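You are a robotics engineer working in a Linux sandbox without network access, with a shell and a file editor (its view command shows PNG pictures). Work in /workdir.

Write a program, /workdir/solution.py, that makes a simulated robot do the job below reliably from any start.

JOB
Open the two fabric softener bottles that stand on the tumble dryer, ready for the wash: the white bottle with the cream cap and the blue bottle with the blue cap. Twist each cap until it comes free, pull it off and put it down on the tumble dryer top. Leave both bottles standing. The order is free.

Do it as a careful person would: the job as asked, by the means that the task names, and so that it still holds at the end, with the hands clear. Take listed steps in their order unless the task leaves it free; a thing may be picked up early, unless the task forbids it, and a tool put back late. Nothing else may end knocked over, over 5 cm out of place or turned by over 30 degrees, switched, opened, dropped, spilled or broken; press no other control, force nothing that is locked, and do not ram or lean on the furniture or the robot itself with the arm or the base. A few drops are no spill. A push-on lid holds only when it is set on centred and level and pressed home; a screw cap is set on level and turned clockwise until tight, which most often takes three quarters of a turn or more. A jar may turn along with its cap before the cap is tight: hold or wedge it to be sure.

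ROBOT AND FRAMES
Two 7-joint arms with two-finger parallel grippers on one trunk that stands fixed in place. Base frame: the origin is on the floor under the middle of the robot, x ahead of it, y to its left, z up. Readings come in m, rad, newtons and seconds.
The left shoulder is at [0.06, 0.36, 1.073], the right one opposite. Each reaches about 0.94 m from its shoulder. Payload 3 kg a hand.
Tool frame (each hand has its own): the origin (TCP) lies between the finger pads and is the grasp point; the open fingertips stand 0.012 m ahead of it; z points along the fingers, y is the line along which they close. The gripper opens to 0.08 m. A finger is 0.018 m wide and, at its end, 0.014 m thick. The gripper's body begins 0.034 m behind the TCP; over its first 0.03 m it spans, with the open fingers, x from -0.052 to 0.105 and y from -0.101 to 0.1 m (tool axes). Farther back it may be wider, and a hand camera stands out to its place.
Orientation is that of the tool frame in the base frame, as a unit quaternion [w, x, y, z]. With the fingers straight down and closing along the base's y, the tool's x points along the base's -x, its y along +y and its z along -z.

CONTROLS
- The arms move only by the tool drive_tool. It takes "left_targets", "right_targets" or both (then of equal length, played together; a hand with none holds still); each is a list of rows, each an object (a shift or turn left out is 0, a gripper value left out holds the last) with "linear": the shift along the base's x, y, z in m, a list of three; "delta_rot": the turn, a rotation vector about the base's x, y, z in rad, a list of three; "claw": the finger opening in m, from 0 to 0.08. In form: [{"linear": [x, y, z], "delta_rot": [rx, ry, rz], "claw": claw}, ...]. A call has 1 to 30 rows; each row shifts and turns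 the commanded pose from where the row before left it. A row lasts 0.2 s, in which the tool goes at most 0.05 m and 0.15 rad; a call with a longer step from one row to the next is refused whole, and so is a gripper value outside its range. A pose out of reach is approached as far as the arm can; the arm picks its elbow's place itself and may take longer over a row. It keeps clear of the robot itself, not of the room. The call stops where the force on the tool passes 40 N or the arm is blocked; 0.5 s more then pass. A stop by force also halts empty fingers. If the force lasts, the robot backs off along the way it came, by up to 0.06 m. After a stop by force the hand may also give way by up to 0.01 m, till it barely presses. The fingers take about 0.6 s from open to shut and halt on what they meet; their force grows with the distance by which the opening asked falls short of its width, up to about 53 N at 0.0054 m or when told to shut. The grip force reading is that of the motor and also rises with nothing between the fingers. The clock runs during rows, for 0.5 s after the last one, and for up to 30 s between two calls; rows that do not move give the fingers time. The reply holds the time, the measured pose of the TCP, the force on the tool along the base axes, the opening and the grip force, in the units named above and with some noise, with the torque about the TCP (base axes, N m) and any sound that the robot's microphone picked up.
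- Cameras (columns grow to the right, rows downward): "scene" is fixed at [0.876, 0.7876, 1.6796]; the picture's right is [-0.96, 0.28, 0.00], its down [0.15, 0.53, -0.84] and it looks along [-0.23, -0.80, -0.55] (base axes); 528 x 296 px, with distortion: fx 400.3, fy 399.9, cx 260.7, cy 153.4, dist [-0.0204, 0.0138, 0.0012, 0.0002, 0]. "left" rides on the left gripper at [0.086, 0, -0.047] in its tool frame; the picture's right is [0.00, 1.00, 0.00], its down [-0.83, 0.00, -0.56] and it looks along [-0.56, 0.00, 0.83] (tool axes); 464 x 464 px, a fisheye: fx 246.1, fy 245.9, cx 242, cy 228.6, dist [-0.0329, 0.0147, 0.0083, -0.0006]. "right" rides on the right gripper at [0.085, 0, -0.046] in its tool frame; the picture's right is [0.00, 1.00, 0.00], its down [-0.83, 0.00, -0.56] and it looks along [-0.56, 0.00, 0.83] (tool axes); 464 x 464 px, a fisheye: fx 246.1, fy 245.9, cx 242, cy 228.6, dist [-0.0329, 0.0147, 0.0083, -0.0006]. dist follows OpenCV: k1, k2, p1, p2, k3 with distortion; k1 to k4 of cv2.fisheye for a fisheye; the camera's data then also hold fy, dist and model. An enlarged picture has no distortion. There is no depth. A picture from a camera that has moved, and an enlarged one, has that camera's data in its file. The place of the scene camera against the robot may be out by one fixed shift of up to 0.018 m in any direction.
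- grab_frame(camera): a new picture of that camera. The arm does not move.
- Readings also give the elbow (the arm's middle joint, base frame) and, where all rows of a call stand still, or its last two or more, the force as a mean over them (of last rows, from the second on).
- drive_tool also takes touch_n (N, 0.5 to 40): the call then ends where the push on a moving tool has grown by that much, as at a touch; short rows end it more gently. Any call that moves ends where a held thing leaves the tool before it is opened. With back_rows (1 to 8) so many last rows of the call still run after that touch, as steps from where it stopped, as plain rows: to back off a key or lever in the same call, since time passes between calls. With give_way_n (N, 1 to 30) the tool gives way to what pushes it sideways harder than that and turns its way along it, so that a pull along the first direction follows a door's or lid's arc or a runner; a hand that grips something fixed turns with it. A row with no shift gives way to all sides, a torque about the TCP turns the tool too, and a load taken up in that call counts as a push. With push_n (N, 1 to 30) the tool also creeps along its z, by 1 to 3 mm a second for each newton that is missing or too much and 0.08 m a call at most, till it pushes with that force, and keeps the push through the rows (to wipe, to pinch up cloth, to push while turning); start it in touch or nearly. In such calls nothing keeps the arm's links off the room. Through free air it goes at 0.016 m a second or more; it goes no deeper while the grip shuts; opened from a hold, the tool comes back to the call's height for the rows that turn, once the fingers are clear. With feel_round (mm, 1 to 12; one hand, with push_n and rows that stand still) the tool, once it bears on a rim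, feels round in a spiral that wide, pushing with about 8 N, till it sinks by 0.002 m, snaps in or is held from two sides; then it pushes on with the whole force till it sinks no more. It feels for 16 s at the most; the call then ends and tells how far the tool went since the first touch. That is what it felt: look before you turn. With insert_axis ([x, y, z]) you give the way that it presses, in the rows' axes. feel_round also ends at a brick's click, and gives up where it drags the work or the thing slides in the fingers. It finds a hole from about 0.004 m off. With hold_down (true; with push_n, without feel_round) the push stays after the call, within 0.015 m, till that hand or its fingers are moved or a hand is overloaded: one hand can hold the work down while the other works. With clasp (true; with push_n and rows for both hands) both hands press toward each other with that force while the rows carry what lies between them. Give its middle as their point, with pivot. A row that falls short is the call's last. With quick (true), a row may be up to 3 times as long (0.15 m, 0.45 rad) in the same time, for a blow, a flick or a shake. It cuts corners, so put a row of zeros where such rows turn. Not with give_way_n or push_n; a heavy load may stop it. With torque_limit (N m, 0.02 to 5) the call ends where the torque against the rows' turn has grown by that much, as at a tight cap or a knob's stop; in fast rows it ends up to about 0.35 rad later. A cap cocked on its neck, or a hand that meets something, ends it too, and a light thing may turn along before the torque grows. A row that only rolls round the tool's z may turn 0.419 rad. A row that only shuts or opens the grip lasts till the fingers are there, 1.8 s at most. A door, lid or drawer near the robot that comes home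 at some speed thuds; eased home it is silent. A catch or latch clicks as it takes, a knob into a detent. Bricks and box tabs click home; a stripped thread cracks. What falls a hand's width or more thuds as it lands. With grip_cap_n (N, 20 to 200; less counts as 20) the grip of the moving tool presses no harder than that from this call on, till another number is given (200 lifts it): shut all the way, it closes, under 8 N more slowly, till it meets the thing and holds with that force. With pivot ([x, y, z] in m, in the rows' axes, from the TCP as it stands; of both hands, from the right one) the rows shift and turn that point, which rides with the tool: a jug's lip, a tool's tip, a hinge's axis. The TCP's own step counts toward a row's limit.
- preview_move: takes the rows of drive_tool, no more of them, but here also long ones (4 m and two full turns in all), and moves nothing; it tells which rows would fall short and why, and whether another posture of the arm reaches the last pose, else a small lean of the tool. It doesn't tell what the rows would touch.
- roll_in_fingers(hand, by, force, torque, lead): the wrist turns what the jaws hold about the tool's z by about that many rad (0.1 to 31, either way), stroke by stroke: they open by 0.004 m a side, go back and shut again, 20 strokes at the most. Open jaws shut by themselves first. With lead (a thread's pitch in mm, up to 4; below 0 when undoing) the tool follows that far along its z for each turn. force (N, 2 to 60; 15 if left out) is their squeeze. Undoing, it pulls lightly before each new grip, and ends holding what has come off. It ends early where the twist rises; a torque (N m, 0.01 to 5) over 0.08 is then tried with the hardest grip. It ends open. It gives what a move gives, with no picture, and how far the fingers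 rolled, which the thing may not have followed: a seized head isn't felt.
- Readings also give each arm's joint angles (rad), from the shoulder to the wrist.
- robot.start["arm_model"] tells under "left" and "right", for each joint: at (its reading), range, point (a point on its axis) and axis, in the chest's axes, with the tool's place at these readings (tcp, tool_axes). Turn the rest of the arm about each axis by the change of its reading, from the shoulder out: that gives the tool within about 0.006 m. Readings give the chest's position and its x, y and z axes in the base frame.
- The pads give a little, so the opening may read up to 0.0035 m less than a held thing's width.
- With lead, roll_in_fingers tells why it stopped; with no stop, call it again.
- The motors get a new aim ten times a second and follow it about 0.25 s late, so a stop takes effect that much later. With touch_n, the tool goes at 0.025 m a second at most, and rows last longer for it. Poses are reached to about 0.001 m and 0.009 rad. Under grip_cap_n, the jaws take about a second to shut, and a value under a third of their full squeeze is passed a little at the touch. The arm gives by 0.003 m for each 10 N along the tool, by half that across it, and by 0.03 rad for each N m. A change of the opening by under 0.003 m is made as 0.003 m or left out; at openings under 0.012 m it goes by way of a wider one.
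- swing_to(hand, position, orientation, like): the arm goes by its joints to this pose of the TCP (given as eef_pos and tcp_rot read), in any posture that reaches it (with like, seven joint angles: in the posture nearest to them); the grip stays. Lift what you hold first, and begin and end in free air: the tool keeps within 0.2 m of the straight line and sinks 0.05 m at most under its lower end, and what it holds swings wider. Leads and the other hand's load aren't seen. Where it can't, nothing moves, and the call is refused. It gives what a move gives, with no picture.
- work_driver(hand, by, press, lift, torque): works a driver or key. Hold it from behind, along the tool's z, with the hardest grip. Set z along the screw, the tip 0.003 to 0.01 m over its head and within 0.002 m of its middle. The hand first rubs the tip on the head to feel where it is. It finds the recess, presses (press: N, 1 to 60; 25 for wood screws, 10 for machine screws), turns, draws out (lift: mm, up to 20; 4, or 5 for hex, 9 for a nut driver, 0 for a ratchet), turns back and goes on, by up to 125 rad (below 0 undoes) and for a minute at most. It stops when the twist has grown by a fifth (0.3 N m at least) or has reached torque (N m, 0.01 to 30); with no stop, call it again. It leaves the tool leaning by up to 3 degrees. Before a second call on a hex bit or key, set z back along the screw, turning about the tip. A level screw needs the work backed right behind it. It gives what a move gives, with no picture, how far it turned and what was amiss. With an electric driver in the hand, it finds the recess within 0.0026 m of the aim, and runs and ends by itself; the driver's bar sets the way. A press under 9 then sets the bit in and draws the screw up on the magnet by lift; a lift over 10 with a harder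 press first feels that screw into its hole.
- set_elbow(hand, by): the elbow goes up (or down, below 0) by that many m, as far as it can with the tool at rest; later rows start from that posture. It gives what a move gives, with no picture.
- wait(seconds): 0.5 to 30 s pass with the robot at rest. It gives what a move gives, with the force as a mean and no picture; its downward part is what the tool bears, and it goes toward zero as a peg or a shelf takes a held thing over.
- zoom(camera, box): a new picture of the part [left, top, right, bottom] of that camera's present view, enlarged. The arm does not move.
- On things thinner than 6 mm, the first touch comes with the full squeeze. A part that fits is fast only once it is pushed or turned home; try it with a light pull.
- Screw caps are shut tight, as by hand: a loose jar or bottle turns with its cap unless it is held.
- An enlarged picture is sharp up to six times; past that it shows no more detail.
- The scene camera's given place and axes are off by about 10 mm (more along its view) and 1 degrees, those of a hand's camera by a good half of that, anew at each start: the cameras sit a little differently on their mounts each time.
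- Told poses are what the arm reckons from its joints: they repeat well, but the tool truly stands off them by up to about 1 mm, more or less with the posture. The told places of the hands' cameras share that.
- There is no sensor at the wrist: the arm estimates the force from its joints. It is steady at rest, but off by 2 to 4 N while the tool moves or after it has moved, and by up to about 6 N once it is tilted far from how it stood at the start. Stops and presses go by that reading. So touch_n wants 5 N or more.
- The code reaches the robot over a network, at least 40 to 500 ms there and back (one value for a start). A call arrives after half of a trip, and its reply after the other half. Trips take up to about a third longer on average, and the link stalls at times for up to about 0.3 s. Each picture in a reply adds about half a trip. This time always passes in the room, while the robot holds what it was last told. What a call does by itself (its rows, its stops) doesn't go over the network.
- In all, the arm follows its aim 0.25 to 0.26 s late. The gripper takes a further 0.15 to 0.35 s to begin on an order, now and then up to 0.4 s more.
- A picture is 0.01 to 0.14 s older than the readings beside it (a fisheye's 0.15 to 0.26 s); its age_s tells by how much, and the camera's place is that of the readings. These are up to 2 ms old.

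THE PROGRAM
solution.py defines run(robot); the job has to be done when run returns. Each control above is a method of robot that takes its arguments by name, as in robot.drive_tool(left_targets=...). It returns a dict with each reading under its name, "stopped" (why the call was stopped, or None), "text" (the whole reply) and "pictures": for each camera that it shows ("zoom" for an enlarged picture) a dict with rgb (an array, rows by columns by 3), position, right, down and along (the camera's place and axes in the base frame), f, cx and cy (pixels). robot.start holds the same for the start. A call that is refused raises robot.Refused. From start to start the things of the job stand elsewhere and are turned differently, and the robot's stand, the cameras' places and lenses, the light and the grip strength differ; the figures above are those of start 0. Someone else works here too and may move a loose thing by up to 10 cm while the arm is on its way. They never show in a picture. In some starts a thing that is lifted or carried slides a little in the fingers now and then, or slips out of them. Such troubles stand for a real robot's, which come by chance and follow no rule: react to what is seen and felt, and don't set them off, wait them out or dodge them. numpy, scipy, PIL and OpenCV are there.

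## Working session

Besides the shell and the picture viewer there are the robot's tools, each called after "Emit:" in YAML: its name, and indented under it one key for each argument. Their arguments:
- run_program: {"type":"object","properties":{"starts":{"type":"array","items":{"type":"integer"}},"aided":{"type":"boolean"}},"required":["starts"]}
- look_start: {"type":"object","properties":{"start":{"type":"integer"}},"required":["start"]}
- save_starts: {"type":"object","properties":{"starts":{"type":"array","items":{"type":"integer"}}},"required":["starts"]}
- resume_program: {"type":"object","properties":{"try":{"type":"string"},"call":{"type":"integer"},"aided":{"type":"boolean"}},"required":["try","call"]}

Start 0 reads:
time_s: 0.0
left_eef_pos: [0.4521, 0.1766, 1.2969]
left_tcp_rot: [-0.001, 0.0, 1.0, 0.0]
left_force: [0.0, 0.0, 0.0]
left_ft_torque: [0.0, 0.0, 0.0]
left_grip_width: 0.08
left_gripper_force: 0.0
left_joint angles: [0.246, -0.363, 0.147, 1.866, 0.052, 1.635, 0.389]
left_elbow: [0.022, 0.3568, 1.397]
right_eef_pos: [0.4329, -0.2194, 1.3361]
right_tcp_rot: [0.0, 0.0, 1.0, 0.0]
right_force: [0.0, 0.0, 0.0]
right_ft_torque: [0.0, 0.0, 0.0]
right_grip_width: 0.08
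right_gripper_force: 0.0
right_joint angles: [0.136, -0.426, 0.159, 1.815, 0.066, 1.749, 0.293]
right_elbow: [0.0021, -0.3549, 1.3941]
chest position: [0.0001, -0.0001, 1.073]
chest axes: [[1.0, 0.0, 0.0], [0.0, 1.0, 0.0], [0.0, 0.0, 1.0]]
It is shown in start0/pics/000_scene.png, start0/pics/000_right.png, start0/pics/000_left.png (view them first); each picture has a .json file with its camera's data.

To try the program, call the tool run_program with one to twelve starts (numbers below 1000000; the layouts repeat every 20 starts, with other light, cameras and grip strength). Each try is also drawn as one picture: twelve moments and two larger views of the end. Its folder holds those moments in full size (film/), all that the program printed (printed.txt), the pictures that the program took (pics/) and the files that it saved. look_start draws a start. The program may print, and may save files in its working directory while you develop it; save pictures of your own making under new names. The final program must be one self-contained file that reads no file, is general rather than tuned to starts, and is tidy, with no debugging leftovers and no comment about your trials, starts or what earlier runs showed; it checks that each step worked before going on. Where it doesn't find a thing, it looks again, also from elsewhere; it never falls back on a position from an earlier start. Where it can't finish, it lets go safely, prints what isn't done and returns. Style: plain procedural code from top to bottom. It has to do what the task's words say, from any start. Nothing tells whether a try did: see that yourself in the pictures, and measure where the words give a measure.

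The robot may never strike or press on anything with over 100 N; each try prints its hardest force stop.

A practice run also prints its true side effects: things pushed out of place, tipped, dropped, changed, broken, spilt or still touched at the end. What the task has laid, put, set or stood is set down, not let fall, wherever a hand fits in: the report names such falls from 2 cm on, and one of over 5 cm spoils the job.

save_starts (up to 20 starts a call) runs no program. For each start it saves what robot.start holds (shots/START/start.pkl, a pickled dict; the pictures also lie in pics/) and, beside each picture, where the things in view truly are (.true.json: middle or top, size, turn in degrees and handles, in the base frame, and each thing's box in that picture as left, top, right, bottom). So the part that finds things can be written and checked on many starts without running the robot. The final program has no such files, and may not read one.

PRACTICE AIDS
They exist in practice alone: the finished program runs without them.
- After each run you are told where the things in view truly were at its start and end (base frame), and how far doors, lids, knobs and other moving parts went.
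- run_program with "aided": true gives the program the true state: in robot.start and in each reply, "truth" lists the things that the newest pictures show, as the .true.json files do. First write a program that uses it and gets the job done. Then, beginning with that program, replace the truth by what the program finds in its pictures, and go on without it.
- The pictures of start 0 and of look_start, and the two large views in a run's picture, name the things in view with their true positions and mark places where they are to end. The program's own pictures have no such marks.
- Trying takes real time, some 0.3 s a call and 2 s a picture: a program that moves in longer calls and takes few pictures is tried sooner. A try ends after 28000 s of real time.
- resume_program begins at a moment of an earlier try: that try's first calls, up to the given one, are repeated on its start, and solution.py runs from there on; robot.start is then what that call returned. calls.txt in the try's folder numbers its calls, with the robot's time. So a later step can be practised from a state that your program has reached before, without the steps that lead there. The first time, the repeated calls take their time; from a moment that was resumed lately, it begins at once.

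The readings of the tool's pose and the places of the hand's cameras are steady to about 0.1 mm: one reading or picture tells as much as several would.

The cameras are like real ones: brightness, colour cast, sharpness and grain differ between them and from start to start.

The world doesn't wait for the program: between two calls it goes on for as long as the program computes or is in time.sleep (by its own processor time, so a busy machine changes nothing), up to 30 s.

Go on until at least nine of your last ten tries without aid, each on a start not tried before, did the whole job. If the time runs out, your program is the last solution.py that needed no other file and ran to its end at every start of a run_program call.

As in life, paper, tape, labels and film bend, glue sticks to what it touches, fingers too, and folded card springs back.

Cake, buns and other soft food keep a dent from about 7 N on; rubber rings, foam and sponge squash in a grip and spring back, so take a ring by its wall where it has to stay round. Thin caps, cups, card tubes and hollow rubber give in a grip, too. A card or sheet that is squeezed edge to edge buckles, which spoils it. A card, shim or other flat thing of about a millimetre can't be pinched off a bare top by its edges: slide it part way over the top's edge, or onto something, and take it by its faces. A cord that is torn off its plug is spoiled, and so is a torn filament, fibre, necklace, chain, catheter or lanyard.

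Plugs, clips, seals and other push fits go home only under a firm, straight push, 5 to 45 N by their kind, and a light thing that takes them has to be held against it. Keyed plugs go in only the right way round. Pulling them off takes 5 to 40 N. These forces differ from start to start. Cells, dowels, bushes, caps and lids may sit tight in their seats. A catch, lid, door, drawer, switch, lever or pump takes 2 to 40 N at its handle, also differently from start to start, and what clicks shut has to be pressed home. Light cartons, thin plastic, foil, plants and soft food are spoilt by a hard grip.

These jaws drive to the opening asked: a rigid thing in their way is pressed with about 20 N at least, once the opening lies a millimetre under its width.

```bash
cd /workdir; ls -laR . | head -50; cat start0/pics/*.json; nproc; python3 -c "import cv2, scipy, numpy; print(cv2.__version__, scipy.__version__, numpy.__version__)"
```

```text
.:
total 16
drwxr-xr-x  4 agent agent 4096 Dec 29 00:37 .
drwxr-xr-x 22 root  root  4096 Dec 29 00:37 ..
drwxr-xr-x  2 agent agent 4096 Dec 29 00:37 pics
drwxr-xr-x  3 agent agent 4096 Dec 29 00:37 start0

./pics:
total 8
drwxr-xr-x 2 agent agent 4096 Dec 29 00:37 .
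drwxr-xr-x 4 agent agent 4096 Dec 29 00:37 ..

./start0:
total 12
drwxr-xr-x 3 agent agent 4096 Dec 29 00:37 .
drwxr-xr-x 4 agent agent 4096 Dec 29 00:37 ..
drwxr-xr-x 2 agent agent 4096 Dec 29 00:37 pics

./start0/pics:
total 880
drwxr-xr-x 2 agent agent   4096 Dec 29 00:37 .
drwxr-xr-x 3 agent agent   4096 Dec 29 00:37 ..
-rw-r--r-- 1 agent agent    272 Jan  1  1970 000_left.json
-rw-r--r-- 1 agent agent 316120 Jan  1  1970 000_left.png
-rw-r--r-- 1 agent agent    275 Jan  1  1970 000_right.json
-rw-r--r-- 1 agent agent 308322 Jan  1  1970 000_right.png
-rw-r--r-- 1 agent agent    275 Jan  1  1970 000_scene.json
-rw-r--r-- 1 agent agent 249423 Jan  1  1970 000_scene.png
{"position": [0.3666, 0.1764, 1.3443], "right": [-0.001, 1.0, -0.001], "down": [0.8272, 0.0014, 0.5619], "along": [0.5619, -0.0003, -0.8272], "f": 246.1, "cx": 242.0, "cy": 228.6, "fy": 245.9, "dist": [-0.0329, 0.0147, 0.0083, -0.0006], "model": "fisheye", "age_s": 0.201}{"position": [0.3475, -0.2194, 1.3816], "right": [-0.0001, 1.0, -0.0002], "down": [0.8267, 0.0002, 0.5626], "along": [0.5626, -0.0001, -0.8267], "f": 246.1, "cx": 242.0, "cy": 228.6, "fy": 245.9, "dist": [-0.0329, 0.0147, 0.0083, -0.0006], "model": "fisheye", "age_s": 0.187}{"position": [0.876, 0.7876, 1.6796], "right": [-0.9602, 0.2792, 0.0], "down": [0.1531, 0.5266, -0.8362], "along": [-0.2335, -0.8029, -0.5484], "f": 400.3, "cx": 260.7, "cy": 153.4, "fy": 399.9, "dist": [-0.0204, 0.0138, 0.0012, 0.0002, 0], "model": "radial", "age_s": 0.027}2
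4.12.0 1.16.1 2.3.5
```

View /workdir/start0/pics/000_scene.png

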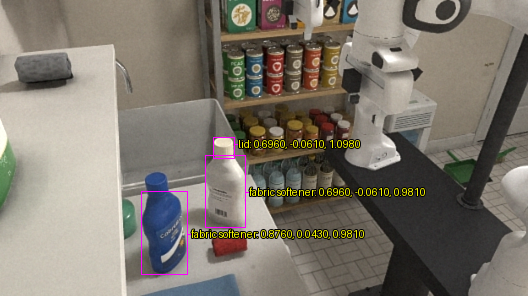

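View /workdir/start0/pics/000_right.png

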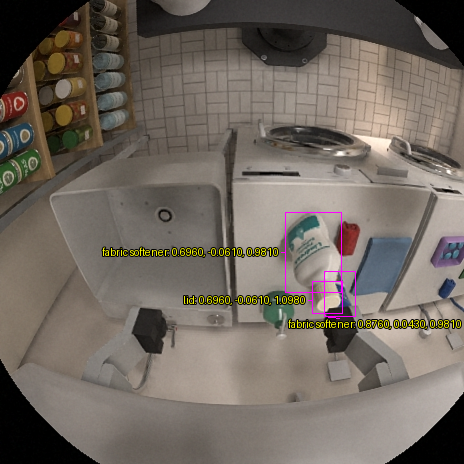

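View /workdir/start0/pics/000_left.png

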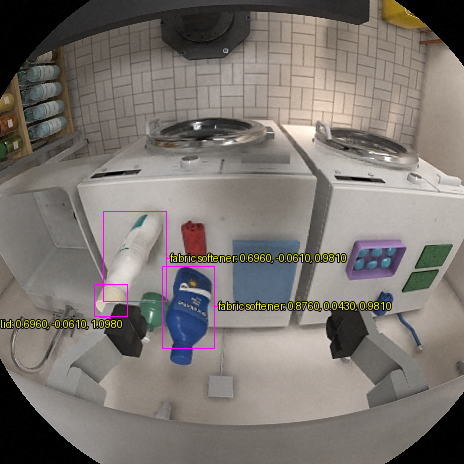

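Emit:
save_starts:
  starts: [0,1,2,3,4,5,6,7,8,9,10,11,12,13,14,15,16,17,18,19]

```text
shots/0: start.pkl, pics/000_scene.true.json, pics/000_right.true.json, pics/000_left.true.json
shots/1: start.pkl, pics/000_scene.true.json, pics/000_right.true.json, pics/000_left.true.json
shots/2: start.pkl, pics/000_scene.true.json, pics/000_right.true.json, pics/000_left.true.json
shots/3: start.pkl, pics/000_scene.true.json, pics/000_right.true.json, pics/000_left.true.json
shots/4: start.pkl, pics/000_scene.true.json, pics/000_right.true.json, pics/000_left.true.json
shots/5: start.pkl, pics/000_scene.true.json, pics/000_right.true.json, pics/000_left.true.json
shots/6: start.pkl, pics/000_scene.true.json, pics/000_right.true.json, pics/000_left.true.json
shots/7: start.pkl, pics/000_scene.true.json, pics/000_right.true.json, pics/000_left.true.json
shots/8: start.pkl, pics/000_scene.true.json, pics/000_right.true.json, pics/000_left.true.json
shots/9: start.pkl, pics/000_scene.true.json, pics/000_right.true.json, pics/000_left.true.json
shots/10: start.pkl, pics/000_scene.true.json, pics/000_right.true.json, pics/000_left.true.json
shots/11: start.pkl, pics/000_scene.true.json, pics/000_right.true.json, pics/000_left.true.json
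shots/12: start.pkl, pics/000_scene.true.json, pics/000_right.true.json, pics/000_left.true.json
shots/13: start.pkl, pics/000_scene.true.json, pics/000_right.true.json, pics/000_left.true.json
shots/14: start.pkl, pics/000_scene.true.json, pics/000_right.true.json, pics/000_left.true.json
shots/15: start.pkl, pics/000_scene.true.json, pics/000_right.true.json, pics/000_left.true.json
shots/16: start.pkl, pics/000_scene.true.json, pics/000_right.true.json, pics/000_left.true.json
shots/17: start.pkl, pics/000_scene.true.json, pics/000_right.true.json, pics/000_left.true.json
shots/18: start.pkl, pics/000_scene.true.json, pics/000_right.true.json, pics/000_left.true.json
shots/19: start.pkl, pics/000_scene.true.json, pics/000_right.true.json, pics/000_left.true.json
```

```bash
cd /workdir; ls shots/0/pics; cat shots/0/pics/*.true.json; python3 -c "
import pickle
s=pickle.load(open('shots/0/start.pkl','rb'))
for k,v in s.items():
    if k=='pictures':
        for c,p in v.items(): print(c,{a:(b if a!='rgb' else b.shape) for a,b in p.items()})
    else: print(k,repr(v))
"
```

```text
000_left.json
000_left.png
000_left.true.json
000_right.json
000_right.png
000_right.true.json
000_scene.json
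000_scene.png
000_scene.true.json
{"time_s": 0.0, "things": [{"name": "fabric softener", "centre": [0.696, -0.061, 0.981], "size": [0.112, 0.066, 0.263], "yaw": -43.0, "tilt": 0, "foot_top_z": [0.85, 1.113], "box": [103, 211, 166, 301]}, {"name": "tumble dryer top", "top": [0.855, 0.05, 0.85], "size": [0.58, 0.55], "yaw": -90.0}, {"name": "fabric softener", "centre": [0.876, 0.043, 0.981], "size": [0.112, 0.066, 0.263], "yaw": -132.0, "tilt": 0, "foot_top_z": [0.85, 1.113], "box": [162, 266, 214, 348]}, {"name": "lid", "centre": [0.696, -0.061, 1.098], "size": [0.05, 0.05, 0.036], "yaw": -43.0, "tilt": 0, "foot_top_z": [1.08, 1.116], "box": [94, 284, 127, 316]}]}{"time_s": 0.0, "things": [{"name": "fabric softener", "centre": [0.696, -0.061, 0.981], "size": [0.112, 0.066, 0.263], "yaw": -43.0, "tilt": 0, "foot_top_z": [0.85, 1.113], "box": [285, 212, 341, 292]}, {"name": "tumble dryer top", "top": [0.855, 0.05, 0.85], "size": [0.58, 0.55], "yaw": -90.0}, {"name": "fabric softener", "centre": [0.876, 0.043, 0.981], "size": [0.112, 0.066, 0.263], "yaw": -132.0, "tilt": 0, "foot_top_z": [0.85, 1.113], "box": [324, 271, 355, 316]}, {"name": "lid", "centre": [0.696, -0.061, 1.098], "size": [0.05, 0.05, 0.036], "yaw": -43.0, "tilt": 0, "foot_top_z": [1.08, 1.116], "box": [312, 281, 342, 313]}]}{"time_s": 0.0, "things": [{"name": "fabric softener", "centre": [0.696, -0.061, 0.981], "size": [0.112, 0.066, 0.263], "yaw": -43.0, "tilt": 0, "foot_top_z": [0.85, 1.113], "box": [205, 155, 245, 227]}, {"name": "tumble dryer top", "top": [0.855, 0.05, 0.85], "size": [0.58, 0.55], "yaw": -90.0}, {"name": "fabric softener", "centre": [0.876, 0.043, 0.981], "size": [0.112, 0.066, 0.263], "yaw": -132.0, "tilt": 0, "foot_top_z": [0.85, 1.113], "box": [141, 191, 187, 274]}, {"name": "lid", "centre":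 [0.696, -0.061, 1.098], "size": [0.05, 0.05, 0.036], "yaw": -43.0, "tilt": 0, "foot_top_z": [1.08, 1.116], "box": [213, 137, 234, 158]}]}stopped None
text 'time_s: 0.0\nleft_eef_pos: [0.4521, 0.1766, 1.2969]\nleft_tcp_rot: [-0.001, 0.0, 1.0, 0.0]\nleft_force: [0.0, 0.0, 0.0]\nleft_ft_torque: [0.0, 0.0, 0.0]\nleft_grip_width: 0.08\nleft_gripper_force: 0.0\nleft_joint angles: [0.246, -0.363, 0.147, 1.866, 0.052, 1.635, 0.389]\nleft_elbow: [0.022, 0.3568, 1.397]\nright_eef_pos: [0.4329, -0.2194, 1.3361]\nright_tcp_rot: [0.0, 0.0, 1.0, 0.0]\nright_force: [0.0, 0.0, 0.0]\nright_ft_torque: [0.0, 0.0, 0.0]\nright_grip_width: 0.08\nright_gripper_force: 0.0\nright_joint angles: [0.136, -0.426, 0.159, 1.815, 0.066, 1.749, 0.293]\nright_elbow: [0.0021, -0.3549, 1.3941]\nchest position: [0.0001, -0.0001, 1.073]\nchest axes: [[1.0, 0.0, 0.0], [0.0, 1.0, 0.0], [0.0, 0.0, 1.0]]'
time_s 0.0
left_eef_pos [0.4521, 0.1766, 1.2969]
left_tcp_rot [-0.001, 0.0, 1.0, 0.0]
left_force [0.0, 0.0, 0.0]
left_ft_torque [0.0, 0.0, 0.0]
left_grip_width 0.08
left_gripper_force 0.0
left_joint angles [0.246, -0.363, 0.147, 1.866, 0.052, 1.635, 0.389]
left_elbow [0.022, 0.3568, 1.397]
right_eef_pos [0.4329, -0.2194, 1.3361]
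right_tcp_rot [0.0, 0.0, 1.0, 0.0]
right_force [0.0, 0.0, 0.0]
right_ft_torque [0.0, 0.0, 0.0]
right_grip_width 0.08
right_gripper_force 0.0
right_joint angles [0.136, -0.426, 0.159, 1.815, 0.066, 1.749, 0.293]
right_elbow [0.0021, -0.3549, 1.3941]
chest position [0.0001, -0.0001, 1.073]
chest axes [[1.0, 0.0, 0.0], [0.0, 1.0, 0.0], [0.0, 0.0, 1.0]]
scene {'position': array([0.876 , 0.7876, 1.6796]), 'right': array([-0.9602,  0.2792,  0.    ]), 'down': array([ 0.1531,  0.5266, -0.8362]), 'along': array([-0.2335, -0.8029, -0.5484]), 'f': 400.3, 'cx': 260.7, 'cy': 153.4, 'fy': 399.9, 'dist': array([-0.0204,  0.0138,  0.0012,  0.0002,  0.    ]), 'model': 'radial', 'age_s': 0.027, 'rgb': (296, 528, 3)}
right {'position': array([ 0.3475, -0.2194,  1.3816]), 'right': array([-1.e-04,  1.e+00, -2.e-04]), 'down': array([8.267e-01, 2.000e-04, 5.626e-01]), 'along': array([ 5.626e-01, -1.000e-04, -8.267e-01]), 'f': 246.1, 'cx': 242.0, 'cy': 228.6, 'fy': 245.9, 'dist': array([-0.0329,  0.0147,  0.0083, -0.0006]), 'model': 'fisheye', 'age_s': 0.187, 'rgb': (464, 464, 3)}
left {'position': array([0.3666, 0.1764, 1.3443]), 'right': array([-0.001,  1.   , -0.001]), 'down': array([0.8272, 0.0014, 0.5619]), 'along': array([ 5.619e-01, -3.000e-04, -8.272e-01]), 'f': 246.1, 'cx': 242.0, 'cy': 228.6, 'fy': 245.9, 'dist': array([-0.0329,  0.0147,  0.0083, -0.0006]), 'model': 'fisheye', 'age_s': 0.201, 'rgb': (464, 464, 3)}
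arm_model {'left': {'at': [0.24662, -0.36216, 0.14748, 1.86523, 0.05288, 1.6359, 0.38851], 'range': [[-2.86234, 2.86234], [-1.72788, 1.72788], [-2.86234, 2.86234], [0.10472, 3.03687], [-2.86234, 2.86234], [-0.57596, 3.12414], [-3.64774, 2.07694]], 'point': [[0.06, 0.36, 0.0], [0.06, 0.36, 0.0], [-0.0486, 0.3873, 0.2955], [0.0225, 0.357, 0.3244], [0.3707, 0.21, 0.4312], [0.3707, 0.21, 0.4312], [0.452, 0.1767, 0.3241]], 'axis': [[0.0, 0.0, -1.0], [0.2441, 0.9698, 0.0], [0.3436, -0.0865, -0.9351], [0.3746, 0.9257, 0.052], [-0.9238, 0.3774, -0.064], [0.3783, 0.9257, -0.0008], [0.0013, 0.0003, 1.0]], 'slides': [False, False, False, False, False, False, False], 'tcp': [0.4519, 0.1767, 0.2241], 'tool_axes': [[-1.0, -0.0006, 0.0013], [-0.0006, 1.0, -0.0003], [-0.0013, -0.0003, -1.0]]}, 'right': {'at': [0.13561, -0.42621, 0.159, 1.81462, 0.06702, 1.7483, 0.29252], 'range': [[-2.86234, 2.86234], [-1.72788, 1.72788], [-2.86234, 2.86234], [0.10472, 3.03687], [-2.86234, 2.86234], [-0.57596, 3.12414], [-3.64774, 2.07694]], 'point': [[0.06, -0.36, 0.0], [0.06, -0.36, 0.0], [-0.0694, -0.3777, 0.2877], [0.0023, -0.3547, 0.3214], [0.3487, -0.2447, 0.4702], [0.3487, -0.2447, 0.4702], [0.433, -0.2193, 0.3631]], 'axis': [[0.0, 0.0, 1.0], [-0.1352, 0.9908, 0.0], [-0.4096, -0.0559, 0.9105], [-0.2763, 0.9588, -0.0654], [0.9426, 0.2836, 0.1763], [-0.2882, 0.9576, 0.0005], [-0.0003, 0.0005, -1.0]], 'slides': [False, False, False, False, False, False, False], 'tcp': [0.433, -0.2192, 0.2631], 'tool_axes': [[-1.0, 0.0002, 0.0003], [0.0002, 1.0, 0.0005], [-0.0003, 0.0005, -1.0]]}}
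```

```bash
cd /workdir; cat > summ.py <<'E'
import pickle, json, numpy as np, cv2
for i in range(20):
    s=pickle.load(open(f'shots/{i}/start.pkl','rb'))
    th={}
    for c in ['scene','left','right']:
        for t in json.load(open(f'shots/{i}/pics/000_{c}.true.json'))['things']:
            key=(t['name'],tuple(t.get('centre',t.get('top'))))
            th.setdefault(key,[t,[]])[1].append(c[0])
    print(i,s['left_eef_pos'],s['right_eef_pos'],s['pictures']['scene']['position'], s['chest position'])
    for k,(t,c) in sorted(th.items()): print('   ',k,t['size'],t['yaw'],t.get('foot_top_z'),''.join(c))
for c in ['scene','left','right']:
    ims=[cv2.imread(f'shots/{i}/pics/000_{c}.png') for i in range(20)]
    if c=='scene':
        cv2.imwrite('m_scene.png',np.vstack([np.hstack(ims[r*4:r*4+4]) for r in range(5)]))
    else:
        cv2.imwrite(f'm_{c}.png',np.vstack([np.hstack(ims[r*5:r*5+5]) for r in range(4)]))
E
python3 summ.py
```

```text
0 [0.4521, 0.1766, 1.2969] [0.4329, -0.2194, 1.3361] [0.876  0.7876 1.6796] [0.0001, -0.0001, 1.073]
    ('fabric softener', (0.696, -0.061, 0.981)) [0.112, 0.066, 0.263] -43.0 [0.85, 1.113] slr
    ('fabric softener', (0.876, 0.043, 0.981)) [0.112, 0.066, 0.263] -132.0 [0.85, 1.113] slr
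    ('lid', (0.696, -0.061, 1.098)) [0.05, 0.05, 0.036] -43.0 [1.08, 1.116] slr
    ('tumble dryer top', (0.855, 0.05, 0.85)) [0.58, 0.55] -90.0 None slr
1 [0.5353, 0.108, 1.317] [0.4325, -0.2199, 1.3233] [ 0.796  -0.6343  1.7745] [0.0001, -0.0, 1.0731]
    ('fabric softener', (0.629, -0.043, 0.981)) [0.112, 0.066, 0.263] -58.0 [0.85, 1.113] slr
    ('fabric softener', (0.784, -0.126, 0.981)) [0.112, 0.066, 0.263] -135.0 [0.85, 1.113] slr
    ('lid', (0.629, -0.043, 1.098)) [0.05, 0.05, 0.036] -58.0 [1.08, 1.116] slr
    ('lid', (0.784, -0.126, 1.098)) [0.05, 0.05, 0.036] -135.0 [1.08, 1.116] slr
    ('tumble dryer top', (0.855, 0.05, 0.85)) [0.58, 0.55] -90.0 None slr
2 [0.4736, 0.1059, 1.3281] [0.5626, -0.378, 1.2707] [0.7139 0.7704 1.6844] [0.0, 0.0002, 1.0731]
    ('fabric softener', (0.679, -0.126, 0.981)) [0.112, 0.066, 0.263] 58.0 [0.85, 1.113] slr
    ('fabric softener', (0.837, -0.091, 0.981)) [0.112, 0.066, 0.263] 28.0 [0.85, 1.113] slr
    ('lid', (0.679, -0.126, 1.098)) [0.05, 0.05, 0.036] 58.0 [1.08, 1.116] slr
    ('lid', (0.837, -0.091, 1.098)) [0.05, 0.05, 0.036] 28.0 [1.08, 1.116] slr
    ('tumble dryer top', (0.855, 0.05, 0.85)) [0.58, 0.55] -90.0 None slr
3 [0.5666, 0.1846, 1.3035] [0.5728, -0.2521, 1.3172] [0.8443 0.7465 1.7299] [0.0001, 0.0001, 1.0731]
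    ('fabric softener', (0.685, -0.079, 0.981)) [0.112, 0.066, 0.263] 141.0 [0.85, 1.113] slr
    ('fabric softener', (0.849, 0.006, 0.981)) [0.112, 0.066, 0.263] 174.0 [0.85, 1.113] slr
    ('lid', (0.685, -0.079, 1.098)) [0.05, 0.05, 0.036] 141.0 [1.08, 1.116] slr
    ('lid', (0.849, 0.006, 1.098)) [0.05, 0.05, 0.036] 174.0 [1.08, 1.116] slr
    ('tumble dryer top', (0.855, 0.05, 0.85)) [0.58, 0.55] -90.0 None slr
4 [0.4598, 0.155, 1.306] [0.5388, -0.2052, 1.3521] [0.711  0.7083 1.8089] [0.0, -0.0001, 1.073]
    ('fabric softener', (0.7, -0.033, 0.981)) [0.112, 0.066, 0.263] -1.0 [0.85, 1.113] slr
    ('fabric softener', (0.878, 0.015, 0.981)) [0.112, 0.066, 0.263] 68.0 [0.85, 1.113] slr
    ('lid', (0.7, -0.033, 1.098)) [0.05, 0.05, 0.036] -1.0 [1.08, 1.116] slr
    ('tumble dryer top', (0.855, 0.1, 0.85)) [0.58, 0.55] -90.0 None slr
5 [0.5693, 0.2101, 1.2859] [0.5752, -0.2187, 1.2615] [0.8312 0.8312 1.5443] [-0.0001, -0.0, 1.0731]
    ('fabric softener', (0.847, -0.059, 0.981)) [0.112, 0.066, 0.263] -24.0 [0.85, 1.113] slr
    ('fabric softener', (0.908, 0.072, 0.981)) [0.112, 0.066, 0.263] 103.0 [0.85, 1.113] slr
    ('lid', (0.847, -0.059, 1.098)) [0.05, 0.05, 0.036] -24.0 [1.08, 1.116] slr
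    ('lid', (0.908, 0.072, 1.098)) [0.05, 0.05, 0.036] 103.0 [1.08, 1.116] slr
    ('tumble dryer top', (0.855, 0.05, 0.85)) [0.58, 0.55] -90.0 None slr
6 [0.4926, 0.1732, 1.2957] [0.5543, -0.3529, 1.2679] [0.9475 0.6439 1.8597] [0.0001, -0.0001, 1.0731]
    ('fabric softener', (0.879, -0.146, 0.981)) [0.112, 0.066, 0.263] -170.0 [0.85, 1.113] slr
    ('fabric softener', (0.909, -0.008, 0.981)) [0.112, 0.066, 0.263] -111.0 [0.85, 1.113] slr
    ('lid', (0.879, -0.146, 1.098)) [0.05, 0.05, 0.036] -170.0 [1.08, 1.116] slr
    ('tumble dryer top', (0.905, 0.1, 0.85)) [0.58, 0.55] -90.0 None slr
7 [0.4642, 0.1433, 1.3076] [0.518, -0.2646, 1.3073] [0.815  0.7415 1.7488] [-0.0, -0.0002, 1.0729]
    ('fabric softener', (0.658, -0.11, 0.981)) [0.112, 0.066, 0.263] 32.0 [0.85, 1.113] slr
    ('fabric softener', (0.841, 0.031, 0.981)) [0.112, 0.066, 0.263] -24.0 [0.85, 1.113] slr
    ('lid', (0.658, -0.11, 1.098)) [0.05, 0.05, 0.036] 32.0 [1.08, 1.116] slr
    ('lid', (0.841, 0.031, 1.098)) [0.05, 0.05, 0.036] -24.0 [1.08, 1.116] slr
    ('tumble dryer top', (0.855, 0.05, 0.85)) [0.58, 0.55] -90.0 None slr
8 [0.5609, 0.3356, 1.3544] [0.5607, -0.2578, 1.3072] [0.6769 0.656  1.8646] [-0.0, 0.0, 1.0731]
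    ('fabric softener', (0.661, -0.006, 0.981)) [0.112, 0.066, 0.263] -22.0 [0.85, 1.113] slr
    ('fabric softener', (0.924, 0.102, 0.981)) [0.112, 0.066, 0.263] 4.0 [0.85, 1.113] slr
    ('lid', (0.661, -0.006, 1.098)) [0.05, 0.05, 0.036] -22.0 [1.08, 1.116] slr
    ('tumble dryer top', (0.855, 0.1, 0.85)) [0.58, 0.55] -90.0 None slr
9 [0.4821, 0.1787, 1.3398] [0.5673, -0.3304, 1.3144] [0.6479 0.7786 1.6336] [-0.0001, 0.0, 1.0729]
    ('fabric softener', (0.833, -0.202, 0.981)) [0.112, 0.066, 0.263] -162.0 [0.85, 1.113] slr
    ('fabric softener', (0.859, -0.001, 0.981)) [0.112, 0.066, 0.263] -111.0 [0.85, 1.113] slr
    ('lid', (0.833, -0.202, 1.098)) [0.05, 0.05, 0.036] -162.0 [1.08, 1.116] slr
    ('tumble dryer top', (0.855, 0.05, 0.85)) [0.58, 0.55] -90.0 None slr
10 [0.4771, 0.09, 1.2517] [0.5448, -0.2965, 1.267] [0.8376 0.8414 1.6315] [0.0001, 0.0001, 1.0729]
    ('fabric softener', (0.674, -0.146, 0.981)) [0.112, 0.066, 0.263] 103.0 [0.85, 1.113] slr
    ('fabric softener', (0.889, -0.058, 0.981)) [0.112, 0.066, 0.263] -90.0 [0.85, 1.113] slr
    ('lid', (0.674, -0.146, 1.098)) [0.05, 0.05, 0.036] 103.0 [1.08, 1.116] slr
    ('lid', (0.889, -0.058, 1.098)) [0.05, 0.05, 0.036] -90.0 [1.08, 1.116] slr
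    ('tumble dryer top', (0.905, 0.05, 0.85)) [0.58, 0.55] -90.0 None slr
11 [0.5199, 0.206, 1.2695] [0.5303, -0.2616, 1.3021] [0.5704 0.6946 1.7535] [-0.0001, -0.0001, 1.073]
    ('fabric softener', (0.705, -0.045, 0.981)) [0.112, 0.066, 0.263] 53.0 [0.85, 1.113] slr
    ('fabric softener', (0.867, -0.129, 0.981)) [0.112, 0.066, 0.263] 62.0 [0.85, 1.113] slr
    ('lid', (0.705, -0.045, 1.098)) [0.05, 0.05, 0.036] 53.0 [1.08, 1.116] slr
    ('lid', (0.867, -0.129, 1.098)) [0.05, 0.05, 0.036] 62.0 [1.08, 1.116] slr
    ('tumble dryer top', (0.905, 0.05, 0.85)) [0.58, 0.55] -90.0 None slr
12 [0.4348, 0.2148, 1.3009] [0.5589, -0.2729, 1.2498] [0.4549 1.1003 1.7678] [0.0, -0.0001, 1.073]
    ('fabric softener', (0.836, -0.125, 0.981)) [0.112, 0.066, 0.263] -52.0 [0.85, 1.113] slr
    ('fabric softener', (0.946, 0.06, 0.981)) [0.112, 0.066, 0.263] -125.0 [0.85, 1.113] slr
    ('lid', (0.836, -0.125, 1.098)) [0.05, 0.05, 0.036] -52.0 [1.08, 1.116] slr
    ('tumble dryer top', (0.855, 0.05, 0.85)) [0.58, 0.55] -90.0 None slr
13 [0.4713, 0.1147, 1.3359] [0.4689, -0.2501, 1.3278] [ 0.7847 -0.5837  1.8209] [0.0, 0.0, 1.073]
    ('fabric softener', (0.652, -0.184, 0.981)) [0.112, 0.066, 0.263] -55.0 [0.85, 1.113] slr
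    ('fabric softener', (0.719, -0.038, 0.981)) [0.112, 0.066, 0.263] 11.0 [0.85, 1.113] slr
    ('lid', (0.652, -0.184, 1.098)) [0.05, 0.05, 0.036] -55.0 [1.08, 1.116] slr
    ('lid', (0.719, -0.038, 1.098)) [0.05, 0.05, 0.036] 11.0 [1.08, 1.116] slr
    ('tumble dryer top', (0.855, 0.05, 0.85)) [0.58, 0.55] -90.0 None slr
14 [0.481, 0.0635, 1.2772] [0.5214, -0.3214, 1.2805] [0.2961 0.9871 1.7881] [0.0, 0.0, 1.0732]
    ('fabric softener', (0.663, -0.225, 0.981)) [0.112, 0.066, 0.263] -67.0 [0.85, 1.113] slr
    ('fabric softener', (0.859, -0.041, 0.981)) [0.112, 0.066, 0.263] -54.0 [0.85, 1.113] slr
    ('lid', (0.663, -0.225, 1.098)) [0.05, 0.05, 0.036] -67.0 [1.08, 1.116] slr
    ('lid', (0.859, -0.041, 1.098)) [0.05, 0.05, 0.036] -54.0 [1.08, 1.116] slr
    ('tumble dryer top', (0.855, 0.0, 0.85)) [0.58, 0.55] -90.0 None slr
15 [0.462, 0.145, 1.3152] [0.4543, -0.2502, 1.3516] [ 0.4341 -0.6886  1.6482] [0.0002, 0.0, 1.073]
    ('fabric softener', (0.614, -0.161, 0.981)) [0.112, 0.066, 0.263] 179.0 [0.85, 1.113] slr
    ('fabric softener', (0.752, -0.098, 0.981)) [0.112, 0.066, 0.263] 174.0 [0.85, 1.113] slr
    ('lid', (0.614, -0.161, 1.098)) [0.05, 0.05, 0.036] 179.0 [1.08, 1.116] slr
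    ('lid', (0.752, -0.098, 1.098)) [0.05, 0.05, 0.036] 174.0 [1.08, 1.116] slr
    ('tumble dryer top', (0.855, 0.05, 0.85)) [0.58, 0.55] -90.0 None slr
16 [0.4654, 0.1383, 1.3359] [0.5213, -0.2845, 1.2462] [0.5767 0.5    1.8561] [0.0001, -0.0, 1.0731]
    ('fabric softener', (0.739, -0.184, 0.981)) [0.112, 0.066, 0.263] -24.0 [0.85, 1.113] slr
    ('fabric softener', (0.928, -0.013, 0.981)) [0.112, 0.066, 0.263] 45.0 [0.85, 1.113] slr
    ('lid', (0.739, -0.184, 1.098)) [0.05, 0.05, 0.036] -24.0 [1.08, 1.116] slr
    ('tumble dryer top', (0.855, 0.0, 0.85)) [0.58, 0.55] -90.0 None slr
17 [0.4472, 0.2694, 1.3364] [0.5213, -0.246, 1.2635] [0.3565 0.6693 1.6551] [0.0001, 0.0001, 1.0731]
    ('fabric softener', (0.84, 0.1, 0.981)) [0.112, 0.066, 0.263] 0.0 [0.85, 1.113] slr
    ('fabric softener', (0.863, -0.027, 0.981)) [0.112, 0.066, 0.263] -1.0 [0.85, 1.113] slr
    ('lid', (0.863, -0.027, 1.098)) [0.05, 0.05, 0.036] -1.0 [1.08, 1.116] slr
    ('tumble dryer top', (0.855, 0.05, 0.85)) [0.58, 0.55] -90.0 None slr
18 [0.6416, 0.2363, 1.2525] [0.6333, -0.2815, 1.2579] [0.9557 0.5638 1.8553] [-0.0001, 0.0, 1.0731]
    ('fabric softener', (0.624, 0.14, 0.981)) [0.112, 0.066, 0.263] -150.0 [0.85, 1.113] slr
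    ('fabric softener', (0.705, -0.083, 0.981)) [0.112, 0.066, 0.263] -152.0 [0.85, 1.113] slrTraceback (most recent call last):
  File "/workdir/summ.py", line 10, in <module>
    for k,(t,c) in sorted(th.items()): print('   ',k,t['size'],t['yaw'],t.get('foot_top_z'),''.join(c))
                                                     ~^^^^^^^^
KeyError: 'size'
```

View /workdir/m_scene.png

```text
The path /workdir/m_scene.png does not exist. Please provide a valid path.
```

View /workdir/m_left.png

```text
The path /workdir/m_left.png does not exist. Please provide a valid path.
```

View /workdir/m_right.png

```text
The path /workdir/m_right.png does not exist. Please provide a valid path.
```

```bash
cd /workdir; sed -i "s/t\['size'\],t\['yaw'\]/t.get('size'),t.get('yaw')/" summ.py; python3 summ.py | tail -16; cat shots/18/pics/000_left.true.json
```

```text
    ('lid', (0.863, -0.027, 1.098)) [0.05, 0.05, 0.036] -1.0 [1.08, 1.116] slr
    ('tumble dryer top', (0.855, 0.05, 0.85)) [0.58, 0.55] -90.0 None slr
18 [0.6416, 0.2363, 1.2525] [0.6333, -0.2815, 1.2579] [0.9557 0.5638 1.8553] [-0.0001, 0.0, 1.0731]
    ('fabric softener', (0.624, 0.14, 0.981)) [0.112, 0.066, 0.263] -150.0 [0.85, 1.113] slr
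    ('fabric softener', (0.705, -0.083, 0.981)) [0.112, 0.066, 0.263] -152.0 [0.85, 1.113] slr
    ('hand towel', (0.858, 0.191, 0.861)) None None None slr
    ('lid', (0.624, 0.14, 1.098)) [0.05, 0.05, 0.036] -150.0 [1.08, 1.116] slr
    ('lid', (0.705, -0.083, 1.098)) [0.05, 0.05, 0.036] -152.0 [1.08, 1.116] slr
    ('rolled socks', (0.72, 0.02, 0.88)) [0.085, 0.07, 0.059] 0.0 [0.85, 0.909] slr
    ('tumble dryer top', (0.855, 0.0, 0.85)) [0.58, 0.55] -90.0 None slr
19 [0.5657, 0.3076, 1.3512] [0.5394, -0.1985, 1.2588] [0.2678 1.129  1.7693] [0.0001, -0.0001, 1.0731]
    ('fabric softener', (0.607, 0.097, 0.981)) [0.112, 0.066, 0.263] -66.0 [0.85, 1.113] slr
    ('fabric softener', (0.82, -0.084, 0.981)) [0.112, 0.066, 0.263] 12.0 [0.85, 1.113] slr
    ('lid', (0.607, 0.097, 1.098)) [0.05, 0.05, 0.036] -66.0 [1.08, 1.116] slr
    ('lid', (0.82, -0.084, 1.098)) [0.05, 0.05, 0.036] 12.0 [1.08, 1.116] slr
    ('tumble dryer top', (0.855, 0.1, 0.85)) [0.58, 0.55] -90.0 None slr
{"time_s": 0.0, "things": [{"name": "fabric softener", "centre": [0.705, -0.083, 0.981], "size": [0.112, 0.066, 0.263], "yaw": -152.0, "tilt": 0, "foot_top_z": [0.85, 1.113], "box": [24, 138, 118, 232]}, {"name": "tumble dryer top", "top": [0.855, 0.0, 0.85], "size": [0.58, 0.55], "yaw": -90.0}, {"name": "fabric softener", "centre": [0.624, 0.14, 0.981], "size": [0.112, 0.066, 0.263], "yaw": -150.0, "tilt": 0, "foot_top_z": [0.85, 1.113], "box": [120, 87, 216, 179]}, {"name": "lid", "centre": [0.624, 0.14, 1.098], "size": [0.05, 0.05, 0.036], "yaw": -150.0, "tilt": 0, "foot_top_z": [1.08, 1.116], "box": [104, 125, 169, 192]}, {"name": "lid", "centre": [0.705, -0.083, 1.098], "size": [0.05, 0.05, 0.036], "yaw": -152.0, "tilt": 0, "foot_top_z": [1.08, 1.116], "box": [6, 208, 41, 251]}, {"name": "rolled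 socks", "centre": [0.72, 0.02, 0.88], "size": [0.085, 0.07, 0.059], "yaw": 0.0, "tilt": 0, "foot_top_z": [0.85, 0.909], "box": [121, 184, 147, 198]}, {"name": "hand towel", "centre": [0.858, 0.191, 0.861], "corners": [[0.98, 0.275, 0.853], [0.739, 0.275, 0.861], [0.731, 0.108, 0.866], [0.982, 0.106, 0.853]], "top_z": 0.883, "own_corners": [[0.982, 0.106, 0.853], [0.985, 0.114, 0.859], [0.989, 0.122, 0.864], [0.971, 0.105, 0.868]], "lies_open": 0.26, "box": [176, 171, 264, 271]}]}
```

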